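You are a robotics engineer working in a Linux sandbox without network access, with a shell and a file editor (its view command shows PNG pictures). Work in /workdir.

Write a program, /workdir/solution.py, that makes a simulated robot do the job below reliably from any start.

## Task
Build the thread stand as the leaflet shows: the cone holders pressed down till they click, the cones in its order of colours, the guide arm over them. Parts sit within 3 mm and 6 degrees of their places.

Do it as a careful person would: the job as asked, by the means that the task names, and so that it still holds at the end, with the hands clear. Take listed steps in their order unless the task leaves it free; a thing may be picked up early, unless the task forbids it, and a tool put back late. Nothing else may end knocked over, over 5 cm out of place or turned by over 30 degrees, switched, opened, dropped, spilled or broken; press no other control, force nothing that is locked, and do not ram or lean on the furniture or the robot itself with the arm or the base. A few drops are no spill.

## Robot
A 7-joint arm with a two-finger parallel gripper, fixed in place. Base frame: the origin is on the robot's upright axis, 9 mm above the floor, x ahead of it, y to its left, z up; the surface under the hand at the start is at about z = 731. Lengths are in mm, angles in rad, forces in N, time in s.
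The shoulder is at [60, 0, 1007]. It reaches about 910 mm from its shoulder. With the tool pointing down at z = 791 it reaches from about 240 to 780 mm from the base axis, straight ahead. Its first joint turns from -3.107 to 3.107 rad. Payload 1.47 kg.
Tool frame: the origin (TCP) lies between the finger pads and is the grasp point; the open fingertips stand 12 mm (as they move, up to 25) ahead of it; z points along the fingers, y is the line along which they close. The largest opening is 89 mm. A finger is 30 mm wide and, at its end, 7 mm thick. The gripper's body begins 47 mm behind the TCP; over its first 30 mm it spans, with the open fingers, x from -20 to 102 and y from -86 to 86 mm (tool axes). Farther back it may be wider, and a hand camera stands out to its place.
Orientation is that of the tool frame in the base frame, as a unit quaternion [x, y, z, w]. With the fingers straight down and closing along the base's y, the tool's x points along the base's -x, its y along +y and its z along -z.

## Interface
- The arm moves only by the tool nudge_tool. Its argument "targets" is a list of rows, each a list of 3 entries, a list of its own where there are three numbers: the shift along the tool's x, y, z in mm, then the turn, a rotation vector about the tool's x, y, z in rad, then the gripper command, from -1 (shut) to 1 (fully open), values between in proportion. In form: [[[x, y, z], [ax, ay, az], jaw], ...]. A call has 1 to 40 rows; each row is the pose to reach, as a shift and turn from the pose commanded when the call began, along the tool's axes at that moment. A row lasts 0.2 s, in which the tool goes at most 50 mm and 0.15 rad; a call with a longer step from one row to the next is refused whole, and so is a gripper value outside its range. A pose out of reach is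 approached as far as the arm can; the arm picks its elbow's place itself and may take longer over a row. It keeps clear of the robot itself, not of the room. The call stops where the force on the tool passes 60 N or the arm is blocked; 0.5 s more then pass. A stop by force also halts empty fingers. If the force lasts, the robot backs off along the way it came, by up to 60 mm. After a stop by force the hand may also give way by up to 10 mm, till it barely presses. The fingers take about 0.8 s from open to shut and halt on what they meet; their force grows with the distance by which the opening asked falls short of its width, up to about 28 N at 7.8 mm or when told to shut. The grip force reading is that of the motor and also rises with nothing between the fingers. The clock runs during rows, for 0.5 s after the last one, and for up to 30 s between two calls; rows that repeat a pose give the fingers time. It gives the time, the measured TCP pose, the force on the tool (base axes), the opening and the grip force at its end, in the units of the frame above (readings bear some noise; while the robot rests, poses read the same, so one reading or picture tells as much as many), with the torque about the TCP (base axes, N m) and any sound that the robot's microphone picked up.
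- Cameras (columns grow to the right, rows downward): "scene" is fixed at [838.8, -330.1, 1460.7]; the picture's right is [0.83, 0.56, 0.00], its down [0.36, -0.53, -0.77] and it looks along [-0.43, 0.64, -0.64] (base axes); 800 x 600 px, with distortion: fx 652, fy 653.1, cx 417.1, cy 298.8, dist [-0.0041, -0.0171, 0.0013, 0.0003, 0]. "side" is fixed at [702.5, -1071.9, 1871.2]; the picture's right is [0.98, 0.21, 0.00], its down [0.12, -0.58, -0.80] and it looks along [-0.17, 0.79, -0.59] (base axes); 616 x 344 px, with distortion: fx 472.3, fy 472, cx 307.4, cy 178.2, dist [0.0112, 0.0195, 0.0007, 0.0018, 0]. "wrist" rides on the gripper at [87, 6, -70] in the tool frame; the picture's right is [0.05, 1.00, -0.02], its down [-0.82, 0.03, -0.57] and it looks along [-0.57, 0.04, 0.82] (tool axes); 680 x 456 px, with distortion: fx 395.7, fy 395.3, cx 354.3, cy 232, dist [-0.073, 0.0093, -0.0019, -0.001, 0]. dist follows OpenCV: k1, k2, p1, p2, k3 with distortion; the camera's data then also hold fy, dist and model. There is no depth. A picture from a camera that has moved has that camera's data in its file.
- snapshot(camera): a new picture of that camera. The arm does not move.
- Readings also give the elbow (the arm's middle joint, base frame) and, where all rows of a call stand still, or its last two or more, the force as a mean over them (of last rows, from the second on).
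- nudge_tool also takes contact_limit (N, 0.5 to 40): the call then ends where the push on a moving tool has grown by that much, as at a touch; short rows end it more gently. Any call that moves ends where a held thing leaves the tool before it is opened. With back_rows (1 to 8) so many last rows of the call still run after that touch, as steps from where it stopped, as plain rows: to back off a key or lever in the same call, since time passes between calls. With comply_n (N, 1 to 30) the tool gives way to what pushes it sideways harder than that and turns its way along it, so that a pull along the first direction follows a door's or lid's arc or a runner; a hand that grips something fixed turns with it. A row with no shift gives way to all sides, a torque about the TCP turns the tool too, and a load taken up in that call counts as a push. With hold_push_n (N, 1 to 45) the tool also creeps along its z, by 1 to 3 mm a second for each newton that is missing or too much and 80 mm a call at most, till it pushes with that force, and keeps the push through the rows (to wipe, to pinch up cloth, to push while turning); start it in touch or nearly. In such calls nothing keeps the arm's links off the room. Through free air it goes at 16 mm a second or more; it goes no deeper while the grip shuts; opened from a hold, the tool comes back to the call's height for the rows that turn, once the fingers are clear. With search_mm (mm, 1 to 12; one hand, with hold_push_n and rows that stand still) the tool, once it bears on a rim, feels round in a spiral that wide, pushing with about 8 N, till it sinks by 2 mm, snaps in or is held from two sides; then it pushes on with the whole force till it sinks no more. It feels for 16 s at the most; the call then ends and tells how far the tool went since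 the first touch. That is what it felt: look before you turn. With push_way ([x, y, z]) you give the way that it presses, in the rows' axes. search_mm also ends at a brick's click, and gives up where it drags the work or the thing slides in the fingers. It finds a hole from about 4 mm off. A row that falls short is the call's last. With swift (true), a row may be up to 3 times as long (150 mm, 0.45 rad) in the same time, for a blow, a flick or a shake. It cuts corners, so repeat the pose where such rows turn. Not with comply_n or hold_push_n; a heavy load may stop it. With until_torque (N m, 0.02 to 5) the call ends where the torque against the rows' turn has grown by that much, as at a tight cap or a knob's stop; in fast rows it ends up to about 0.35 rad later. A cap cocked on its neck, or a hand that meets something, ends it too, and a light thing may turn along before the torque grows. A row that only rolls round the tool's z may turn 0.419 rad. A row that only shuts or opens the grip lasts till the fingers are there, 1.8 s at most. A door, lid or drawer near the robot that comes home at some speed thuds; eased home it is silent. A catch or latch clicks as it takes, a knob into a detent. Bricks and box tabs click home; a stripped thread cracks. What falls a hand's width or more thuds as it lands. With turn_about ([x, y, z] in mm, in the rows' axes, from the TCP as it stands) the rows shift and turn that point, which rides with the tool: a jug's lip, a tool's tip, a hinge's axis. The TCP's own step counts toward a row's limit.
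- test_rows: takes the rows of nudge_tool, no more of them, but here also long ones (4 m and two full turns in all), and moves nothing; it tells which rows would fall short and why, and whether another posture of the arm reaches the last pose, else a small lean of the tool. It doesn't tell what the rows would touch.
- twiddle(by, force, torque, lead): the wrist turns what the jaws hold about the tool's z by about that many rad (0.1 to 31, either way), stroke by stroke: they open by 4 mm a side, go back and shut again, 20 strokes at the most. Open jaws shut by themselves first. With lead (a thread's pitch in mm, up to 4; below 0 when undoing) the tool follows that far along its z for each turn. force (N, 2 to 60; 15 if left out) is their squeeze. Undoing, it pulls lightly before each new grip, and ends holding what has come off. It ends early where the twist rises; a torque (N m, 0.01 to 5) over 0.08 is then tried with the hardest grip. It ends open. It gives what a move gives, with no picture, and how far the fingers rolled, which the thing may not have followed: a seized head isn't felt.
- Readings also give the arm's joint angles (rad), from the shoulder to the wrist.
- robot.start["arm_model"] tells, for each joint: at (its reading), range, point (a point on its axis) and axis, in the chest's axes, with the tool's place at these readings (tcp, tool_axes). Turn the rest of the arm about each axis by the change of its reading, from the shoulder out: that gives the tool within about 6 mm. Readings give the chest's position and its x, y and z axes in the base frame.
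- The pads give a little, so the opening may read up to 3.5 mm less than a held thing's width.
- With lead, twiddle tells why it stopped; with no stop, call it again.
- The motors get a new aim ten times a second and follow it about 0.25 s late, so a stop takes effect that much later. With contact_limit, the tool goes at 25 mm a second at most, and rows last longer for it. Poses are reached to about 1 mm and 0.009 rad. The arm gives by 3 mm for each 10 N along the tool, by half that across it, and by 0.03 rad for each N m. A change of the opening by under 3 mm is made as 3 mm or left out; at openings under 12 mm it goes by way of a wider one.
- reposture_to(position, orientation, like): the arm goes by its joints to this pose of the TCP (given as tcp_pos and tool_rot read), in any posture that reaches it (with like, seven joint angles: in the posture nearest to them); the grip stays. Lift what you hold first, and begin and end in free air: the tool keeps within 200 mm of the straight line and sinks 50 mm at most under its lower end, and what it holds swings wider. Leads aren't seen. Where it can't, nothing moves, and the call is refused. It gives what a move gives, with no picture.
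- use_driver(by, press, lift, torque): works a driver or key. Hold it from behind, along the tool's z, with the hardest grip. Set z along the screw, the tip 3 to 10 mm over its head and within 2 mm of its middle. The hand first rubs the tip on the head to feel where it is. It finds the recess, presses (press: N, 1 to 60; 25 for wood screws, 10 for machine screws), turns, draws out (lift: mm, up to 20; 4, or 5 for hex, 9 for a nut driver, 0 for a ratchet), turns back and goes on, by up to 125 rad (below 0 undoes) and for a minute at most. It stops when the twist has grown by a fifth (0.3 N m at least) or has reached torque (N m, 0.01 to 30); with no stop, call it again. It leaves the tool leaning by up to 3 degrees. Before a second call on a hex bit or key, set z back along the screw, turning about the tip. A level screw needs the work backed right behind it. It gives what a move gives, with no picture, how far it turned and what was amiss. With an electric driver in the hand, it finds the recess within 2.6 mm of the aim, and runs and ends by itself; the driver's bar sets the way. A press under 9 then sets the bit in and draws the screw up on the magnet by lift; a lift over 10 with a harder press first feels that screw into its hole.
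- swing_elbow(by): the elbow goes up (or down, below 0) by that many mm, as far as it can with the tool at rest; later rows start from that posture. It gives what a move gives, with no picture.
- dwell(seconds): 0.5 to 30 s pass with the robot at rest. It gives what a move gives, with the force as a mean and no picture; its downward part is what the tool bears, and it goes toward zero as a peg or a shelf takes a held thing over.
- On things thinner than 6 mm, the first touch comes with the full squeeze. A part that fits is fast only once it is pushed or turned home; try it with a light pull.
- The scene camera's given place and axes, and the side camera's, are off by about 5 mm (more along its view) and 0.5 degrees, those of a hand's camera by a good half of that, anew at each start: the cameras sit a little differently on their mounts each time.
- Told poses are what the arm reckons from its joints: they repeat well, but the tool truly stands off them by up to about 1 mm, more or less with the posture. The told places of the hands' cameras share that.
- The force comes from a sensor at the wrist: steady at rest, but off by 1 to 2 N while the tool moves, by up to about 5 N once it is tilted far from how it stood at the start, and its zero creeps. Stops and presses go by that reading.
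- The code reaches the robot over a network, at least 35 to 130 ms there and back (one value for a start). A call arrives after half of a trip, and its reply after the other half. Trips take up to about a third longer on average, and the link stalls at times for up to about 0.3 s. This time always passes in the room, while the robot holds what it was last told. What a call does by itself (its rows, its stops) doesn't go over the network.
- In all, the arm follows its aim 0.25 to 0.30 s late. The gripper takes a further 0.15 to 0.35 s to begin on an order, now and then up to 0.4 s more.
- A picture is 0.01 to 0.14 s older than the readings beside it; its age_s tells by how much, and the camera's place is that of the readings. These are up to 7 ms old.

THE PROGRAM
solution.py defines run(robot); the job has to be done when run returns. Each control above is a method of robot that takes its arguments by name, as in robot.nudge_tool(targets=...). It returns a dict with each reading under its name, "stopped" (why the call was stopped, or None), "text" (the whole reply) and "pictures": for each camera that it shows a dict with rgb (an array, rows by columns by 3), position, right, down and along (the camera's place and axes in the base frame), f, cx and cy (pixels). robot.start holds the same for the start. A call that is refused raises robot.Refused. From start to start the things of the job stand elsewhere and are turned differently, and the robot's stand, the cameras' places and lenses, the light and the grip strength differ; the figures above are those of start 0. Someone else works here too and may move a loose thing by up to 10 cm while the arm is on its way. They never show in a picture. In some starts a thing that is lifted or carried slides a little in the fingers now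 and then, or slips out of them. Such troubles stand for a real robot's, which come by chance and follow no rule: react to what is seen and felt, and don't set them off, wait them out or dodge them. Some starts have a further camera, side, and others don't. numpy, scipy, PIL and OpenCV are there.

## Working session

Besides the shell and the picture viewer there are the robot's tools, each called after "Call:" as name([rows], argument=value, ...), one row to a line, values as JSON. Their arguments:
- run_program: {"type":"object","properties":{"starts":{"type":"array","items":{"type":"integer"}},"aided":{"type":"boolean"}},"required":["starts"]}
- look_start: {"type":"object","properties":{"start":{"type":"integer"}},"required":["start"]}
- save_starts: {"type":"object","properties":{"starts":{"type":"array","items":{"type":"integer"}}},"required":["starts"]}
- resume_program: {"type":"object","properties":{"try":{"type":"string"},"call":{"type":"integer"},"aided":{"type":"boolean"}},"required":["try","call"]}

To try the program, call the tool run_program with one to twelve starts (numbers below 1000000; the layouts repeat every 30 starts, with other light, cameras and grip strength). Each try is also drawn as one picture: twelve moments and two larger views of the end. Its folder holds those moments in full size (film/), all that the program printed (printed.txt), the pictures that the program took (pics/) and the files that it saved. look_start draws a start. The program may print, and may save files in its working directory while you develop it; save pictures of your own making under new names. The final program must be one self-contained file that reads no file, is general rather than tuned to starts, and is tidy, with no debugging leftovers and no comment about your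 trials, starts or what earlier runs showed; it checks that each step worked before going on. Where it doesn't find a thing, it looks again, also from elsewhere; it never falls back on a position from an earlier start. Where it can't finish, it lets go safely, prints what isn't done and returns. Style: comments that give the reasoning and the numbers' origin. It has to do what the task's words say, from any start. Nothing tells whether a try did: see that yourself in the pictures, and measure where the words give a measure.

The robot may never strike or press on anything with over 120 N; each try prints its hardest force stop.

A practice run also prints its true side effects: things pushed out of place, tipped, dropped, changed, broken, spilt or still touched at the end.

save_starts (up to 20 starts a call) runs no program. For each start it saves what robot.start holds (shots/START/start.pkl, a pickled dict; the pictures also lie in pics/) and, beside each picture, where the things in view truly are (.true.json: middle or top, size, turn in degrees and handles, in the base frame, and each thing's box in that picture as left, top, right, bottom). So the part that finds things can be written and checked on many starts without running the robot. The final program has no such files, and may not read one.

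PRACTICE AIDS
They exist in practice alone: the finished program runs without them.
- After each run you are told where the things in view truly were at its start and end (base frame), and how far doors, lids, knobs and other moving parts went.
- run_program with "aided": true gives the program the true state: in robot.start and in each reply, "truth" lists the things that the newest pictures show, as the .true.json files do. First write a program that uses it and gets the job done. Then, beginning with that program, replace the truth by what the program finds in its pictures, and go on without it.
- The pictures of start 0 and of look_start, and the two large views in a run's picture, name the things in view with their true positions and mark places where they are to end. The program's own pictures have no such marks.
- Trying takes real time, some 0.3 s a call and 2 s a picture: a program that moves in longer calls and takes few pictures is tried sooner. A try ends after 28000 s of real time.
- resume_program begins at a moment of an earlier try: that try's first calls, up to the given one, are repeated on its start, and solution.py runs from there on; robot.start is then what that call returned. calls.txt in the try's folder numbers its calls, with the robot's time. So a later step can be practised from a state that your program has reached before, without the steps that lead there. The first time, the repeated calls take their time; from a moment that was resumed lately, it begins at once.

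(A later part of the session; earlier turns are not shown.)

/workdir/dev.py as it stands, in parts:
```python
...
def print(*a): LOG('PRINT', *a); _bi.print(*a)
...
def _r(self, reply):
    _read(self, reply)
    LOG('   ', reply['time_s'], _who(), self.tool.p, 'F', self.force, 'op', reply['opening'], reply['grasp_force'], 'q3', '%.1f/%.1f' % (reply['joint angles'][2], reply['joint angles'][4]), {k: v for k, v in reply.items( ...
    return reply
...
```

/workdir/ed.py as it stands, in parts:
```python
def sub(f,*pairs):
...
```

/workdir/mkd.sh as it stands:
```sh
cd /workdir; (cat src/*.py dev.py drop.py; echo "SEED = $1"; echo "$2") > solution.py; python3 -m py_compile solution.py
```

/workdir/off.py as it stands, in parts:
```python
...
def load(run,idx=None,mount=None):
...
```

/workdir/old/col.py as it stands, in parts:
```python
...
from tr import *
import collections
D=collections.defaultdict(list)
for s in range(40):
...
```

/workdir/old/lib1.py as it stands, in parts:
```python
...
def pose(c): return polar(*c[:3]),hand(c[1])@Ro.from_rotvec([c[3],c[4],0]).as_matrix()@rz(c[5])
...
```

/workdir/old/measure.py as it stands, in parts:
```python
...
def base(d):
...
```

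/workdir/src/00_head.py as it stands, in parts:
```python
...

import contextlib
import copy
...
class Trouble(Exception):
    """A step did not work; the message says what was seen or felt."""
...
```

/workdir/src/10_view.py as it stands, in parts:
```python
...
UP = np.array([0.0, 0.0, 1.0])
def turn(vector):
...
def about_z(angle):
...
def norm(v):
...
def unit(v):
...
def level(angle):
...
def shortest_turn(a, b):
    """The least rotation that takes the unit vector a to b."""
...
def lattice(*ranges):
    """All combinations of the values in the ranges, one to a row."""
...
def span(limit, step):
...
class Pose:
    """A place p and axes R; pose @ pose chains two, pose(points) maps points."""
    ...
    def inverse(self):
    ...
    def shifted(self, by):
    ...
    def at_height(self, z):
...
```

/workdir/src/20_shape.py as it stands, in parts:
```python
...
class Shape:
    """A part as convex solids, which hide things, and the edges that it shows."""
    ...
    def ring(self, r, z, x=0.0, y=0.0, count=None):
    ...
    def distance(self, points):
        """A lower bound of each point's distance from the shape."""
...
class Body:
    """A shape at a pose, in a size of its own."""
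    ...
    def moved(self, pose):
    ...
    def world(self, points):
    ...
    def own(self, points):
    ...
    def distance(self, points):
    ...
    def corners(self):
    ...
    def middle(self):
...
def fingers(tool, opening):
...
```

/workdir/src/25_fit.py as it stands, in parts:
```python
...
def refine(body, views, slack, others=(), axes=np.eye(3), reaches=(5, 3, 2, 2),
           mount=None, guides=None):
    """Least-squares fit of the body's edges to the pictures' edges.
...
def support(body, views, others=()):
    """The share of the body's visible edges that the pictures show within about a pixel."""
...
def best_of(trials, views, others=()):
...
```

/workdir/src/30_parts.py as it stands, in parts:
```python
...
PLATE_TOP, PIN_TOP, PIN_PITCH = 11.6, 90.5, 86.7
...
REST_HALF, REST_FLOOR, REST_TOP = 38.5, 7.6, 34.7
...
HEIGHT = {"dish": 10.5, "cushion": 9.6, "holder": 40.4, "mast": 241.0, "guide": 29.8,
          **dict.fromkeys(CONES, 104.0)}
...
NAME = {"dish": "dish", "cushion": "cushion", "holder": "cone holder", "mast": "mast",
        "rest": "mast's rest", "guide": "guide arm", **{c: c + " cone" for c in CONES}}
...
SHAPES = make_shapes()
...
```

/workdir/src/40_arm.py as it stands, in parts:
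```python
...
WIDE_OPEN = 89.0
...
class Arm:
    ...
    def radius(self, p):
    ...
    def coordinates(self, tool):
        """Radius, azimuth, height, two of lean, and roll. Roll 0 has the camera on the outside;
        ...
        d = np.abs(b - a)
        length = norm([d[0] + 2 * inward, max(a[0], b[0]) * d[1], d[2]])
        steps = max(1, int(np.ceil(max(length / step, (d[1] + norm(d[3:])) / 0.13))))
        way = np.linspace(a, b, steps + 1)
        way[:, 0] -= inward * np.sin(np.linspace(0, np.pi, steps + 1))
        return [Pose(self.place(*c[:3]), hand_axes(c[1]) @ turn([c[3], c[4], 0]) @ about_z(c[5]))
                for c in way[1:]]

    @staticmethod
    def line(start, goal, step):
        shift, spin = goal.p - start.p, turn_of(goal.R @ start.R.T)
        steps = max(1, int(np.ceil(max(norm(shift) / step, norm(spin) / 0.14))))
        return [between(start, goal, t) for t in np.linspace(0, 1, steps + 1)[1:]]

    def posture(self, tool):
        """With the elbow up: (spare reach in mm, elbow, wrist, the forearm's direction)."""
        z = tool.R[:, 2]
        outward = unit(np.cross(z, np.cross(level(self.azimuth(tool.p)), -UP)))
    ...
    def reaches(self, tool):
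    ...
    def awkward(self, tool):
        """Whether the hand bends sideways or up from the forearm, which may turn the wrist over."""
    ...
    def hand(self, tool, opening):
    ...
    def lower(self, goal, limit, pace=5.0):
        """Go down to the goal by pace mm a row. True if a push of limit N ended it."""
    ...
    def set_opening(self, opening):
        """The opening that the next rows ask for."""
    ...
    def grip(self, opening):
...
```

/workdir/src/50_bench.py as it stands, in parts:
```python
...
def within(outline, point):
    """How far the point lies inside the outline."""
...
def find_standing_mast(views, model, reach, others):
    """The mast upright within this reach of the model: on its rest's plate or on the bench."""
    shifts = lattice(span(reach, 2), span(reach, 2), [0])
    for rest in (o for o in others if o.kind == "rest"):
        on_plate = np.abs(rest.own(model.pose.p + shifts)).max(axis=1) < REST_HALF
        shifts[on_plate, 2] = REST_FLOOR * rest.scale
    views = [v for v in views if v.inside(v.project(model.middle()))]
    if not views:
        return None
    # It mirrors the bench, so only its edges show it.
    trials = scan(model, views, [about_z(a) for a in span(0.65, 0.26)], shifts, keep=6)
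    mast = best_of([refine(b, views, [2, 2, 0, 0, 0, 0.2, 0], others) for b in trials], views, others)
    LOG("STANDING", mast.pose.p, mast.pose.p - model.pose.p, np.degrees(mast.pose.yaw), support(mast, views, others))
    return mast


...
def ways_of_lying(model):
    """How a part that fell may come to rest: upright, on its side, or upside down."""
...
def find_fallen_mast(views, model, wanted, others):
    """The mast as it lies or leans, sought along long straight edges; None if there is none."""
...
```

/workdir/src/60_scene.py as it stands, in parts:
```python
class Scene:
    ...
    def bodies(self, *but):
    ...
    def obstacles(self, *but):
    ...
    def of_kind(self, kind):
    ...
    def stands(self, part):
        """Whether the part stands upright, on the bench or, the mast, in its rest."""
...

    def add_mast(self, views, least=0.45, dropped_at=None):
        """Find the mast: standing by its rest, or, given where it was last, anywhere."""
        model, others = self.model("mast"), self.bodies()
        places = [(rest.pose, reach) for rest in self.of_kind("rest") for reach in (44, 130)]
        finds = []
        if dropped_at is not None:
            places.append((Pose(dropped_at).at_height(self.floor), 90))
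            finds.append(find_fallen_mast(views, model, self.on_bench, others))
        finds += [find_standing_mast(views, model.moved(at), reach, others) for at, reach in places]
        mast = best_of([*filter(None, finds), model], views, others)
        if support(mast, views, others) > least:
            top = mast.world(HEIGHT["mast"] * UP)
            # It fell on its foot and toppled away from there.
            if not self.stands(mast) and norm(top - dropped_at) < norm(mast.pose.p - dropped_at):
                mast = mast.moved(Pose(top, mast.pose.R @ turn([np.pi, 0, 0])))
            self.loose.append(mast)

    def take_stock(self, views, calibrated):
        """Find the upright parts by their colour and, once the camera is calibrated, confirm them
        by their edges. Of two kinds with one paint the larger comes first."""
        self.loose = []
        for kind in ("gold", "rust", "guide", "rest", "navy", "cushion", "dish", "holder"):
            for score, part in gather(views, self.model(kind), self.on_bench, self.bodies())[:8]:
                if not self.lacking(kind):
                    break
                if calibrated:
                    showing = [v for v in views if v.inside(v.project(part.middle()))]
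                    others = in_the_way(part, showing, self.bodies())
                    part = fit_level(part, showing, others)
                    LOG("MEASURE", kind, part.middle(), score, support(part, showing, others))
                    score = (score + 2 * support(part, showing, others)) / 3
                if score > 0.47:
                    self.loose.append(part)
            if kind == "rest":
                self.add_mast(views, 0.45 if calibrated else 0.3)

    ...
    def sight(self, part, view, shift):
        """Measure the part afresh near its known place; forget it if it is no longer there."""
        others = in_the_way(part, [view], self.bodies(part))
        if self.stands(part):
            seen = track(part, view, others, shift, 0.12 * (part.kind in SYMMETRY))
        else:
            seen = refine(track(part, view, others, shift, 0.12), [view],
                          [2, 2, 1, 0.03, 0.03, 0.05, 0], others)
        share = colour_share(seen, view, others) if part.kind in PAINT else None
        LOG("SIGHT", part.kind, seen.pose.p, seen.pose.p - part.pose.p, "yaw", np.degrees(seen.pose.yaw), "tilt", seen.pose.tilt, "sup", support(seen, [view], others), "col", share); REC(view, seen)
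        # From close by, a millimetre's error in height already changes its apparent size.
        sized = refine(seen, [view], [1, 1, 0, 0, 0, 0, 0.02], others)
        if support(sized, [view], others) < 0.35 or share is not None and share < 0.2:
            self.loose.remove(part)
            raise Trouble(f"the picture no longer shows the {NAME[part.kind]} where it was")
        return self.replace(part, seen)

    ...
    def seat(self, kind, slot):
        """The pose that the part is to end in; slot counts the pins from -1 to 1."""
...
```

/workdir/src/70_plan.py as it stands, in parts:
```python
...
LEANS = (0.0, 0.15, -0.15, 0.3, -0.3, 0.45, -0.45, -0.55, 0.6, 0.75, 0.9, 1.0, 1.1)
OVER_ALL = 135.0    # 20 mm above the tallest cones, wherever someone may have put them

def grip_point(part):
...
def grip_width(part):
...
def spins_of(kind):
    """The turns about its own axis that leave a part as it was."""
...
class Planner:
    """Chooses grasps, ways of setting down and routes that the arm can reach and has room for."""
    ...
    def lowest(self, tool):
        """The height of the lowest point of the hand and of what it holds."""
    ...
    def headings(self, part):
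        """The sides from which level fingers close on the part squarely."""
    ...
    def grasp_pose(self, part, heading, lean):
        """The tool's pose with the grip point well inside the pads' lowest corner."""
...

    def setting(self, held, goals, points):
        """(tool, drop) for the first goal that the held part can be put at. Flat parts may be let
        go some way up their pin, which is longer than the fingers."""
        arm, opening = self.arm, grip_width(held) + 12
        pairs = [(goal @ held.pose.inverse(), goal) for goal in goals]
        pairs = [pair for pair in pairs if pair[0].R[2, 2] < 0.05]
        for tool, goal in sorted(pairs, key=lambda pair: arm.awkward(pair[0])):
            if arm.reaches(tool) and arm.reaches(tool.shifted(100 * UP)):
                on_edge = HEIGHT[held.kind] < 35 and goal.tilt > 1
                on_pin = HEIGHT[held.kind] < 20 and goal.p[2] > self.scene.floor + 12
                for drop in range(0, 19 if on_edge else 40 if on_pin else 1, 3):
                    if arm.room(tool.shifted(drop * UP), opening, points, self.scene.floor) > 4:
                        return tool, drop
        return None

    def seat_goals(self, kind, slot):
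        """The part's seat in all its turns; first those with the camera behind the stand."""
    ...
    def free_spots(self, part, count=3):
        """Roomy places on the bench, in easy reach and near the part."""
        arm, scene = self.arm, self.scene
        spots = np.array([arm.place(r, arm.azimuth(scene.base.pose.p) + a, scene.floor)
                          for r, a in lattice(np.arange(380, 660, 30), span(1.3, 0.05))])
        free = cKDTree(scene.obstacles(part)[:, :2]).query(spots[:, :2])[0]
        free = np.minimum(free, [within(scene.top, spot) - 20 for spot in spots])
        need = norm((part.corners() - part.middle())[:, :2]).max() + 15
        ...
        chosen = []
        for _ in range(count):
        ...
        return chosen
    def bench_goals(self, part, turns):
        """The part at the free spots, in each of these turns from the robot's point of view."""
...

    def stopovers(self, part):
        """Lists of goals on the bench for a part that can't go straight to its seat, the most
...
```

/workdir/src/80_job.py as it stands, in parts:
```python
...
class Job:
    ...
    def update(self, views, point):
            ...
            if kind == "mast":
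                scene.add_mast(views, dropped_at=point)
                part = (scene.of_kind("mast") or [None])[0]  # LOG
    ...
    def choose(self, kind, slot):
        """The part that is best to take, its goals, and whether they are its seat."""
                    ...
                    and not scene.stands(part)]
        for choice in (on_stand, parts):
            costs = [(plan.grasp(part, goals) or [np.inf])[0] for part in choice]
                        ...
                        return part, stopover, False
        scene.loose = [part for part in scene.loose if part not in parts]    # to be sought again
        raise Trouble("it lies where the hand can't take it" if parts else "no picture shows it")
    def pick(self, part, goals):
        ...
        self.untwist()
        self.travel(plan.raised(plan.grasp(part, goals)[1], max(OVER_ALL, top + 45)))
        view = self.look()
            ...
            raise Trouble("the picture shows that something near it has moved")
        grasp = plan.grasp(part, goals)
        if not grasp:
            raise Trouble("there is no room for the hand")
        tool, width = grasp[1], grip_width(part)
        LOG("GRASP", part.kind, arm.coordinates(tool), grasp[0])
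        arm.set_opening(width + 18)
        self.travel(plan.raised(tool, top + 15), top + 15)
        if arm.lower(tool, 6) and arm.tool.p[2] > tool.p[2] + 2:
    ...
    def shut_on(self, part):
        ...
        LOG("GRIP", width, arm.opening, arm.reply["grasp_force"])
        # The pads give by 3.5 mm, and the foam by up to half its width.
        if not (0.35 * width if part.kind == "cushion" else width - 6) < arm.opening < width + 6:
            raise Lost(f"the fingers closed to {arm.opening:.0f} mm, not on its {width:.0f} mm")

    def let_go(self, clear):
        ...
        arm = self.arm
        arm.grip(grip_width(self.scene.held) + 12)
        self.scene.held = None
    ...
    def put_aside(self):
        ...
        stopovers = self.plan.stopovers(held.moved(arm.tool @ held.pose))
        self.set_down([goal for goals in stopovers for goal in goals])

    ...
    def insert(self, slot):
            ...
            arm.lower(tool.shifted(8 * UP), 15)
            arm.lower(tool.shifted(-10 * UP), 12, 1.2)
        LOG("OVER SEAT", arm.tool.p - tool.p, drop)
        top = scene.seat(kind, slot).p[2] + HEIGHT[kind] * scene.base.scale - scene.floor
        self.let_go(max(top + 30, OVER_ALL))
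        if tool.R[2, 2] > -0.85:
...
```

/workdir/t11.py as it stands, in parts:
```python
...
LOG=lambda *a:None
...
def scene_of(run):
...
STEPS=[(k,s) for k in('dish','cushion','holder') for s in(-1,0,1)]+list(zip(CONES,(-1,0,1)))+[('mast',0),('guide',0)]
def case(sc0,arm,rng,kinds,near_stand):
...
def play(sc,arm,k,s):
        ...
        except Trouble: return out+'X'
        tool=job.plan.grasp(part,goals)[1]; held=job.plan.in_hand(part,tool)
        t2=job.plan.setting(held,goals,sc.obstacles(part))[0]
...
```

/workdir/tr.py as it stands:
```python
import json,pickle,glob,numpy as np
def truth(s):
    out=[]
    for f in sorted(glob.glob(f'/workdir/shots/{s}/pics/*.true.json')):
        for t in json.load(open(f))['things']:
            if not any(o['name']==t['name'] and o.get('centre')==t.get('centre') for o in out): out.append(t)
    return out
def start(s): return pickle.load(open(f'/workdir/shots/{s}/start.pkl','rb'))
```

```bash
cd /workdir && cat ed.py && cp -r src old/src_021 && python3 - <<'E'
from ed import sub
sub('70', ('    @staticmethod\n    def in_hand', '    def setting('), '''    def square_grasps(self, part):
        """(tool, opening) for all leans and all sides that meet the part squarely."""
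        for lean, heading in itertools.product(LEANS, self.headings(part)):
            yield self.grasp_pose(part, heading, lean), min(grip_width(part) + 18, WIDE_OPEN)

    def tight_grasps(self, part):
        """The same for a part that is hemmed in: with the fingers barely open and, if it lies,
        also askew, canted round its axis and elsewhere along it."""
        axis, point = part.pose.R[:, 2], grip_point(part)
        skin, variants = part.world(np.vstack(part.shape.skin)), [(0, 0, 0)]
        if abs(axis[2]) < 0.7 and HEIGHT[part.kind] > 35:
            variants = (lattice(span(1.5, 0.3), (0, 0.3, -0.3), [0]) if part.kind == "holder" else
                        lattice(span(0.6, 0.3), (0, 0.3, -0.3), (0, -25, 15, -50)))
        for lean, heading, (skew, cant, along) in itertools.product(
                (0, 0.3, -0.3), self.headings(part), variants):
            tool, R = self.grasp_pose(part, heading + skew, lean), turn(cant * axis)
            tool = Pose(point + R @ (tool.p - point) + along * axis, R @ tool.R)
            x, y, z = tool.inverse()(skin).T
            opening = 2 * np.abs(y[(np.abs(x) < 18) & (z < 30)]).max(initial=0) + 7
            if opening < WIDE_OPEN:
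                sunk = self.scene.floor + 1.2 - fingers(tool, opening).corners()[:, 2].min()
                yield tool.shifted(max(sunk, 0) * UP), opening

    @staticmethod
    def in_hand(part, tool):
        """The part in the tool's frame, once the fingers have centred and squared it."""
        R, across = tool.R.T @ part.pose.R, np.array([0.0, -1.0, 0.0])
        if part.kind == "guide" or abs(R[1, 2]) > 0.7:
            normal = max((side * axis for axis in R.T for side in (1, -1)), key=across.dot)
            R = shortest_turn(normal, across) @ R
        else:
            axis = unit(R[:, 2] * [1, 0, 1])
            R = np.column_stack([np.cross(across, axis), across, axis])
        point = tool.inverse()(grip_point(part)) * [1, 0, 1]
        return part.moved(Pose(point - grip_point(part.moved(Pose(R=R))), R))

    def grasp(self, part, goals, *gone):
        """The best grasp from which the part can be put at one of the goals; its cost is infinite
        if there is none. The bodies in gone are no obstacles."""
        arm, points = self.arm, self.scene.obstacles(part, *gone)
        with_it = points
        if part.shape is SHAPES["fallen mast"]:     # its far ends may be in the hand's way
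            skin = part.world(np.vstack(part.shape.skin))
            with_it = np.vstack([points, skin[norm(skin - grip_point(part)) > 70]])
        best, hemmed_in = Grasp(np.inf, None, None), True
        for ways in (self.square_grasps, self.tight_grasps):
            options = [Grasp(self.strain(tool), tool, opening) for tool, opening in ways(part)]
            for cost, tool, opening in sorted(options, key=lambda option: option.cost):
                if cost > best.cost:
                    break
                if not (arm.reaches(tool) and arm.reaches(tool.shifted(50 * UP))):
                    continue
                # What the part lies on is below the fingertips, and no obstacle.
                above = with_it[with_it[:, 2] > self.lowest(tool) - 0.5]
                room = arm.room(tool, opening, above, self.scene.floor)
                hemmed_in &= room < 2 or cost > AWKWARD
                cost += 0.3 * max(0, 15 - room)
                setting = (room >= 2 and cost < best.cost
                           and self.setting(self.in_hand(part, tool), goals, points))
                if setting and cost + AWKWARD * arm.awkward(setting[0]) < best.cost:
                    best = Grasp(cost + AWKWARD * arm.awkward(setting[0]), tool, opening)
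            if not hemmed_in:
                break
        return best

    def strain(self, tool):
        """A cost for leaning and rolling the hand."""
        lean, roll = np.arccos(np.clip(-tool.R[2, 2], -1, 1)), self.arm.coordinates(tool)[5]
        return 6 * lean + 0.5 * abs(roll) + AWKWARD * self.arm.awkward(tool)

''',
'OVER_ALL = 135.0 ', '''AWKWARD = 20.0      # the cost of a pose that may turn the wrist over; more than any lean's
Grasp = collections.namedtuple("Grasp", "cost tool opening")
OVER_ALL = 135.0 ''',
'count=3', 'count=5', 'np.arange(380, 660, 30)', 'np.arange(380, 720, 30)',
('    def stopovers(', None), '''    def stopovers(self, part, onward=None):
        """Goals on the bench for a part that can't go straight on to the onward goals, as
        (cost of the detour, goals), the most useful first."""
        spins = sorted(spins_of("dish"), key=lambda R: -R[0, 0])
        if part.kind == "guide":
            spins = [R @ about_z(-np.pi / 2) for R in spins]
        if part.shape is not SHAPES["fallen mast"]:
            yield 12, self.bench_goals(part, spins)
        if part.kind in ("dish", "guide"):
            # Let go on its edge 18 degrees past upright, it falls right side up.
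            sides = (0,) if part.kind == "guide" else (np.pi / 2, -np.pi / 2)
            yield 14, self.bench_goals(part, [R @ turn(1.25 * level(a))
                                              for R in spins for a in sides])
        elif part.kind != "cushion":
            # Lying the right way, with room behind it, it can be taken with a strong lean.
            flat = turn([0, -np.pi / 2 - 0.1 * (part.kind != "mast"), 0])
            lying = self.bench_goals(part, [R @ flat for R in spins_of("dish")[::2]])
            handy = (goal for goal in lying
                     if onward and self.grasp(part.moved(goal), onward, part).cost < AWKWARD)
            for cost, goals in ((14, itertools.islice(handy, 6)), (60, lying)):
                yield cost, [goal @ Pose(R=about_z(a)) for goal in goals for a in (0, np.pi)]
        yield 120, self.bench_goals(part, [R @ part.pose.R for R in spins])

''')
sub('00','import contextlib','import collections\nimport contextlib')
sub('80', ('        for choice in (on_stand, parts):','        scene.loose = [part for part in scene.loose if part not in parts]'), '''        for choice in filter(None, (on_stand, parts)):
            ways = [(plan.grasp(part, goals).cost, part, goals) for part in choice]
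            for part in choice:
                for detour, stopover in plan.stopovers(part, goals):
                    if min(way[0] for way in ways) > detour:
                        ways.append((detour + plan.grasp(part, stopover).cost, part, stopover))
                    if min(way[0] for way in ways) < AWKWARD:
                        break
            cost, part, next_goals = min(ways, key=lambda way: way[0])
            if cost < np.inf:
                return part, next_goals, next_goals is goals
''',
'plan.grasp(part, goals)[1], max','plan.grasp(part, goals).tool, max',
'''        grasp = plan.grasp(part, goals)
        if not grasp:
''','''        cost, tool, opening = plan.grasp(part, goals)
        if cost == np.inf:
''',
'''        tool, width = grasp[1], grip_width(part)
        LOG("GRASP", part.kind, arm.coordinates(tool), grasp[0])
        arm.set_opening(width + 18)
''','''        LOG("GRASP", part.kind, arm.coordinates(tool), cost, opening)
        arm.set_opening(opening)
''',
'''        # The pads give by 3.5 mm, and the foam by up to half its width.
        if not (0.35 * width if part.kind == "cushion" else width - 6) < arm.opening < width + 6:
''','''        # The pads give by 3.5 mm and the foam by up to half its width. A fallen part may be
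        # held elsewhere than at its grip point.
        exact = part.kind != "cushion" and self.scene.stands(part)
        if abs(arm.opening - width) > (6 if exact else 0.65 * width):
''',
'arm.grip(grip_width(self.scene.held) + 12)','arm.grip(max(grip_width(self.scene.held), arm.opening) + 12)',
'[goal for goals in stopovers for goal in goals]','[goal for _, goals in stopovers for goal in goals]')
E
sed -i "s/tool=job.plan.grasp(part,goals)\[1\]/tool=job.plan.grasp(part,goals).tool/" t11.py
export OMP_NUM_THREADS=1 OPENBLAS_NUM_THREADS=1; for a in "holder 0" "holder 1" "gold,rust,navy 0" "gold,rust,navy 1"; do timeout 570 python3 t11.py $a 3 & done; wait
```

```text
def sub(f,*pairs):
    f='/workdir/'+f if '/' in f or f=='dev.py' else __import__('glob').glob(f'/workdir/src/{f}*')[0]
    s=open(f).read()
    for a,b in zip(pairs[::2],pairs[1::2]):
        if isinstance(a,tuple):
            i=s.index(a[0]);j=s.index(a[1],i+1) if a[1] else len(s);s=s[:i]+b+s[j:]
        else:
            assert s.count(a)==1,(s.count(a),a)
            s=s.replace(a,b)
    open(f,'w').write(s)
['gold', 'rust', 'navy'] 0 [('1.7 D', 22), ('1.7 sD', 4), ('1.7 ssssL', 1), ('3.1 sD', 8), ('3.1 ssD', 1)] 193 29
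['gold', 'rust', 'navy'] 1 [('1.7 D', 20), ('1.7 sD', 8), ('3.1 X', 3), ('3.1 sD', 5)] 204 29
['holder'] 0 [('1.7 D', 10), ("1.7 s'D", 1), ('1.7 sD', 17), ('1.7 ssD', 1), ("3.1 s'D", 1), ('3.1 sD', 6)] 343 32
['holder'] 1 [('1.7 D', 11), ('1.7 sD', 16), ('1.7 ssD', 1), ('3.1 sD', 6), ('3.1 ssD', 2)] 391 66
```

```bash
cd /workdir && cat > t12.py <<'E'
from t11 import *
for run in sorted(glob.glob('runs/01[89]_*')+glob.glob('runs/020_*')):
    sc,arm=scene_of(run[5:]); out=[]; t=time.time()
    for k,s in STEPS:
        job=Job.__new__(Job); job.arm,job.scene,job.plan=arm,sc,Planner(arm,sc)
        try: part,goals,direct=job.choose(k,s)
        except Trouble: out.append(k+'X'); continue
        c=job.plan.grasp(part,job.plan.seat_goals(k,s)).cost
        if not direct or c>6: out.append((k,direct,round(c,1),round(arm.radius(part.pose.p))))
        sc.loose.remove(part); sc.built.append(Body(k,sc.base.pose.inverse()@sc.seat(k,s),sc.base.scale))
    print(run[5:],out,round(time.time()-t))
E
export OMP_NUM_THREADS=1 OPENBLAS_NUM_THREADS=1; (timeout 570 python3 t12.py 2>&1 | sed 's/np.float64//g') & (for a in "dish,cushion 1" "guide 0" "guide 1" "mast 0" ; do timeout 280 python3 t11.py $a 2; done) & wait
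```

```text
018_start12 [] 6
018_start19 [] 6
018_start21 [] 6
018_start24 [] 5
018_start29 [] 5
018_start36 [] 6
018_start41 [] 6
018_start5 [] 6
Traceback (most recent call last):
  File "/workdir/t12.py", line 3, in <module>
    sc,arm=scene_of(run[5:]); out=[]; t=time.time()
           ~~~~~~~~^^^^^^^^^
  File "/workdir/t11.py", line 6, in scene_of
    st=int(run.split('start')[1]); V=load(run,range(5)); painted(V,st%30)
                                                         ~~~~~~~^^^^^^^^^
  File "/workdir/off.py", line 25, in painted
    t=bench_tint(V[:5],m)
  File "/workdir/src/30_parts.py", line 89, in bench_tint
    values = np.vstack(values)
ValueError: need at least one array to concatenate
['guide'] 0 [('0.0 D', 11), ('2.8 sD', 13)] 24 3
['guide'] 1 [('0.0 D', 5), ('0.0 X', 1), ('0.0 sD', 1), ('2.8 X', 6), ("2.8 s'D", 1), ('2.8 sD', 10)] 23 2
['mast'] 0 [('1.6 D', 22), ('1.6 sD', 2)] 26 3
```

```bash
cd /workdir && sed -i "s/glob.glob('runs\/01\[89\]_\*')/glob.glob('runs\/019_*')/; s/^    sc,arm=scene_of(run\[5:\]); out=\[\]; t=time.time()/    try: sc,arm=scene_of(run[5:]); out=[]; t=time.time()\n    except Exception: continue/" t12.py
export OMP_NUM_THREADS=1 OPENBLAS_NUM_THREADS=1; (timeout 570 python3 t12.py 2>&1 | sed 's/np.float64//g' | grep -v "\[\]") & (cat > t13.py <<'E'
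from t11 import *
for run in sorted(glob.glob('runs/020_*'))[:5]:
    sc0,arm=scene_of(run[5:]); rng=np.random.default_rng(1)
    for _ in range(3):
        t=time.time(); sc,k,s,b=case(sc0,arm,rng,['dish','cushion'],1); t1=time.time(); print(k,round(b.pose.tilt,1),play(sc,arm,k,s),round(t1-t),round(time.time()-t1),flush=True)
E
timeout 250 python3 t13.py) & wait
```

```text
dish 3.1 sD 0 13
dish 3.1 sD 0 36
dish 3.1 sD 0 7
dish 3.1 sD 0 15
cushion 0.0 D 0 1
cushion 0.0 D 0 1
dish 0.0 D 0 0
cushion 0.0 D 0 1
cushion 0.0 D 0 1
dish 0.0 D 0 1
cushion 0.0 D 0 1
cushion 0.0 D 0 1
dish 3.1 sD 0 58
cushion 0.0 D 0 1
cushion 0.0 D 0 1
```

```bash
cd /workdir && python3 - <<'E'
from ed import sub
sub('50','''    """The mast upright within this reach of the model: on its rest's plate or on the bench."""
    shifts = lattice(span(reach, 2), span(reach, 2), [0])
    for rest in (o for o in others if o.kind == "rest"):
        on_plate = np.abs(rest.own(model.pose.p + shifts)).max(axis=1) < REST_HALF
        shifts[on_plate, 2] = REST_FLOOR * rest.scale
''','''    """The mast upright within this reach of the model, on a plate or on the bench."""
    shifts = lattice(span(reach, 2), span(reach, 2), [0])
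    for other in others:
        if other.kind in ("rest", "base"):
            plate = other.scale * (REST_FLOOR if other.kind == "rest" else PLATE_TOP)
            shifts[other.distance(model.pose.p + shifts + 3 * UP) < 0, 2] = plate
        else:
            shifts = shifts[other.distance(model.pose.p + shifts + 40 * UP) > 0]
''')
sub('60',('    def add_mast(','            top = mast.world'),'''    def add_mast(self, views, least, dropped_at=None):
        """Find the mast: standing by its rest, or, given where it was last, anywhere."""
        model, others = self.model("mast"), self.bodies()
        places = [(rest.pose, reach) for rest in self.of_kind("rest") for reach in (44, 130)]
        finds = []
        if dropped_at is not None:
            places.append((Pose(dropped_at).at_height(self.floor), 90))
            # The bench's own edge is long and straight too.
            finds.append(find_fallen_mast(views, model, lambda p: within(self.top, p) > 15, others))
        finds += [find_standing_mast(views, model.moved(at), reach, others) for at, reach in places]
        mast = best_of([*filter(None, finds), model], views, others)
        if support(mast, views, others) > least:
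''')
sub('80','scene.add_mast(views, dropped_at=point)','scene.add_mast(views, 0.55, point)',
'''            arm.lower(tool.shifted(-10 * UP), 12, 1.2)
''','''            arm.lower(tool.shifted(-10 * UP), 12, 1.2)
            if arm.tool.p[2] > tool.p[2] + 12:
                raise Trouble("it jams above its seat")
''')
sub('dev.py',"reply['joint angles'][4]), {","reply['joint angles'][4]), int(reply['elbow'][2]), {")
E
cat > t14.py <<'E'
from off import *
import off
R=[]
for run in sorted(glob.glob('runs/02[01]_*')+glob.glob('runs/019_*')):
    P=pickle.load(open(run+'/views.pkl','rb'))
    idx=[i for i,p in enumerate(P) if p['tag'].startswith('pick') and p['bodies'] and p['bodies'][0][0]=='dish']
    o=[]
    for v in load(run[5:],idx):
        b=v.bodies[0]; up=b.pose.tilt<1; z=b.corners()[:,2].min(); m=b.middle()
        W=ways_of_lying(Body('dish',Pose([m[0],m[1],z]),b.scale)); s=[]
        for w in (W[0],W[2]):
            w=refine(w,[v],[2,2,0,0,0,0,0.02]); s.append(support(w,[v]))
        inner=Body('dish',refine(W[0],[v],[2,2,0,0,0,0,0]).pose,b.scale,Shape().ring(26,10.5))
        o.append(('' if up else 'UP')+'%.2f/%.2f'%(s[0]-s[1],support(inner,[v])))
    print(run[9:],*o)
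E
python3 t14.py; grep -h STANDING runs/0{18,19,20}_*/log.txt | awk '{print $NF}' | sort -n | tr '\n' ' '
```

```text
start19
start100 0.00/0.00 0.00/0.00 0.00/0.00 0.00/0.00 0.00/0.00 0.00/0.00
start14 0.00/0.00 0.00/0.00 0.00/0.00 0.00/0.00 0.00/0.00 0.00/0.00 0.00/0.00 0.00/0.00
start15 0.00/0.00 0.00/0.00 0.00/0.00 0.00/0.00 0.00/0.00 0.00/0.00
start16 0.00/0.00 0.00/0.00 0.00/0.00 0.00/0.00 0.00/0.00 0.00/0.00
start17 0.00/0.00 0.00/0.00 0.00/0.00 0.00/0.00 0.00/0.00 0.00/0.00
start22 0.00/0.00 0.00/0.00 0.00/0.00 0.00/0.00 -0.03/0.00 0.00/0.00
start26 -0.00/0.00 0.00/0.00 0.00/0.00 0.00/0.00 0.00/0.00 0.00/0.00 0.00/0.00 0.00/0.00 0.00/0.00 0.00/0.00 -0.01/0.04 0.00/0.00 0.00/0.00 0.00/0.00 0.00/0.00 0.00/0.00 0.00/0.00 0.00/0.00 0.00/0.00 0.00/0.00 0.00/0.00 0.00/0.00
start27 0.00/0.00 0.00/0.00 0.00/0.00 0.00/0.00 0.00/0.00 0.00/0.00
start28 0.00/0.00 0.00/0.00 0.00/0.00 0.00/0.00 0.00/0.00 0.00/0.00
start65 0.00/0.00 0.00/0.00 0.00/0.00 0.00/0.00 -0.01/0.00 0.00/0.00
start79 0.00/0.00 0.00/0.00 0.00/0.00 0.00/0.00 0.00/0.00 0.00/0.00
start89 0.00/0.00 0.00/0.00 0.00/0.00 0.00/0.00 0.00/0.00 0.00/0.00
start15 0.00/0.00 0.00/0.00 0.00/0.00 0.00/0.00 0.00/0.00 0.00/0.00 0.00/0.00 0.00/0.00 UP0.00/0.15 UP0.07/0.72 0.00/0.00 0.00/0.00 0.00/0.00 0.00/0.00
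start26 0.00/0.00 0.00/0.00 0.00/0.00 0.00/0.00 0.00/0.00 0.00/0.00 0.00/0.00 0.00/0.00
start89 0.00/0.00 0.00/0.00 0.00/0.00 0.00/0.00 0.00/0.00 0.00/0.00
0.283 0.319 0.457 0.476 0.484 0.486 0.488 0.491 0.508 0.51 0.552 0.572 0.587 0.594 0.608 0.619 0.622 0.629 0.632 0.638 0.642 0.643 0.666 0.671 0.701 0.71 0.718 0.719 0.726 0.728 0.738 0.741 0.751 0.76 0.762 0.766 0.802 0.812 0.841 0.863 0.874 0.882 
```

```bash
cd /workdir && sed -i "s/b.scale)); s=\[\]/b.scale)); s=[]; W=[w.moved(w.pose.shifted((m-w.middle())*[1,1,0])) for w in W]/" t14.py && python3 t14.py | cut -c1-150; for d in runs/020_*; do grep -h STANDING $d/log.txt | awk '{printf "%s ", $NF}'; echo -n "| "; done
```

```text
start19
start100 0.11/0.91 0.04/0.67 0.15/0.93 0.06/0.64 0.13/0.91 0.04/0.52
start14 0.12/0.78 0.04/0.14 0.13/0.80 -0.01/0.01 0.13/0.79 0.05/0.43 -0.04/0.63 -0.05/0.48
start15 0.14/0.91 0.05/0.37 0.10/0.90 0.04/0.32 0.13/0.91 0.06/0.39
start16 0.11/0.83 0.04/0.43 0.12/0.85 0.05/0.51 0.17/0.92 0.13/0.57
start17 0.13/0.82 0.03/0.40 0.14/0.83 0.03/0.15 0.13/0.80 0.11/0.36
start22 0.11/0.83 0.06/0.65 0.11/0.81 0.07/0.70 0.10/0.84 0.06/0.68
start26 0.04/0.47 0.06/0.38 0.16/0.50 0.09/0.33 0.06/0.48 0.08/0.47 0.08/0.88 0.52/0.33 0.08/0.68 0.00/0.00 -0.11/0.49 0.00/0.00 0.04/0.47 0.09/0.50 0
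start27 0.10/0.78 0.05/0.33 0.11/0.81 0.05/0.36 0.13/0.82 0.07/0.37
start28 0.08/0.85 0.05/0.56 0.11/0.89 0.03/0.58 0.12/0.86 0.06/0.59
start65 0.14/0.89 0.04/0.62 0.12/0.90 0.06/0.65 0.14/0.92 0.05/0.63
start79 0.14/0.91 0.05/0.41 0.14/0.91 0.04/0.41 0.14/0.91 0.02/0.42
start89 0.13/0.84 0.04/0.35 0.13/0.83 0.04/0.31 0.08/0.78 0.03/0.28
start15 0.11/0.89 0.05/0.28 0.13/0.90 0.06/0.23 0.16/0.91 0.05/0.34 0.12/0.89 0.05/0.36 UP-0.50/0.01 UP-0.38/0.11 0.12/0.88 0.05/0.31 0.14/0.87 0.11/0
start26 0.13/0.91 0.07/0.72 0.15/0.93 0.08/0.64 0.13/0.90 0.07/0.68 0.16/0.93 0.09/0.77
start89 0.14/0.83 0.04/0.36 0.12/0.84 0.04/0.28 0.09/0.79 0.04/0.23
0.751 0.741 | 0.572 0.666 | 0.701 0.718 | 0.457 0.671 | 0.488 0.484 | 0.863 0.874 | 0.619 0.608 | 0.622 0.719 | 0.638 0.762 | 0.594 0.71 | 0.76 0.812 | 0.508 0.587 | 
```

```bash
cd /workdir && python3 - <<'E'
from ed import sub
sub('60',('    def add_mast(','            top = mast.world'),'''    def add_mast(self, views, dropped_at=None, allowance=0.0):
        """Find the mast: standing by its rest, or, given where it was last, anywhere. The wider
        the search, the better other edges fit by chance, and the more support a find needs."""
        model, others = self.model("mast"), self.bodies()
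        places = [(need, rest.pose, reach) for rest in self.of_kind("rest")
                  for need, reach in ((0.35, 44), (0.5, 130))]
        finds = []
        if dropped_at is not None:
            places.append((0.5, Pose(dropped_at).at_height(self.floor), 90))
            # The bench's own edge is long and straight too.
            finds.append((0.55, find_fallen_mast(views, model, lambda p: within(self.top, p) > 15,
                                                 others)))
        finds += [(need, find_standing_mast(views, model.moved(at), reach, others))
                  for need, at, reach in places]
        margin, mast = max(((support(m, views, others) - need, m) for need, m in finds if m),
                           key=lambda find: find[0], default=(-1, None))
        if margin + allowance > 0:
''','self.add_mast(views, 0.45 if calibrated else 0.3)','self.add_mast(views, allowance=0.0 if calibrated else 0.1)',
'''        sized = refine(seen, [view], [1, 1, 0, 0, 0, 0, 0.02], others)
        if support(sized, [view], others) < 0.35 or share is not None and share < 0.2:
            self.loose.remove(part)
            raise Trouble(f"the picture no longer shows the {NAME[part.kind]} where it was")
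''','''        fit = support(refine(seen, [view], [1, 1, 0, 0, 0, 0, 0.02], others), [view], others)
        if part.kind == "dish" and self.stands(part):
            upturned = ways_of_lying(seen)[-1]
            upturned.pose = upturned.pose.shifted(seen.middle() - upturned.middle())
            if support(upturned, [view], others) > fit + 0.2:
                fit = 0
        if fit < 0.35 or share is not None and share < 0.2:
            self.loose.remove(part)
            raise Trouble(f"the picture doesn't show the {NAME[part.kind]} as it was thought to lie")
''')
sub('80','scene.add_mast(views, 0.55, point)','scene.add_mast(views, dropped_at=point)')
E
sh mkd.sh 2 "DROP_P.update(dish=0.2,cushion=0.15)"
```

```text
(no output)
```

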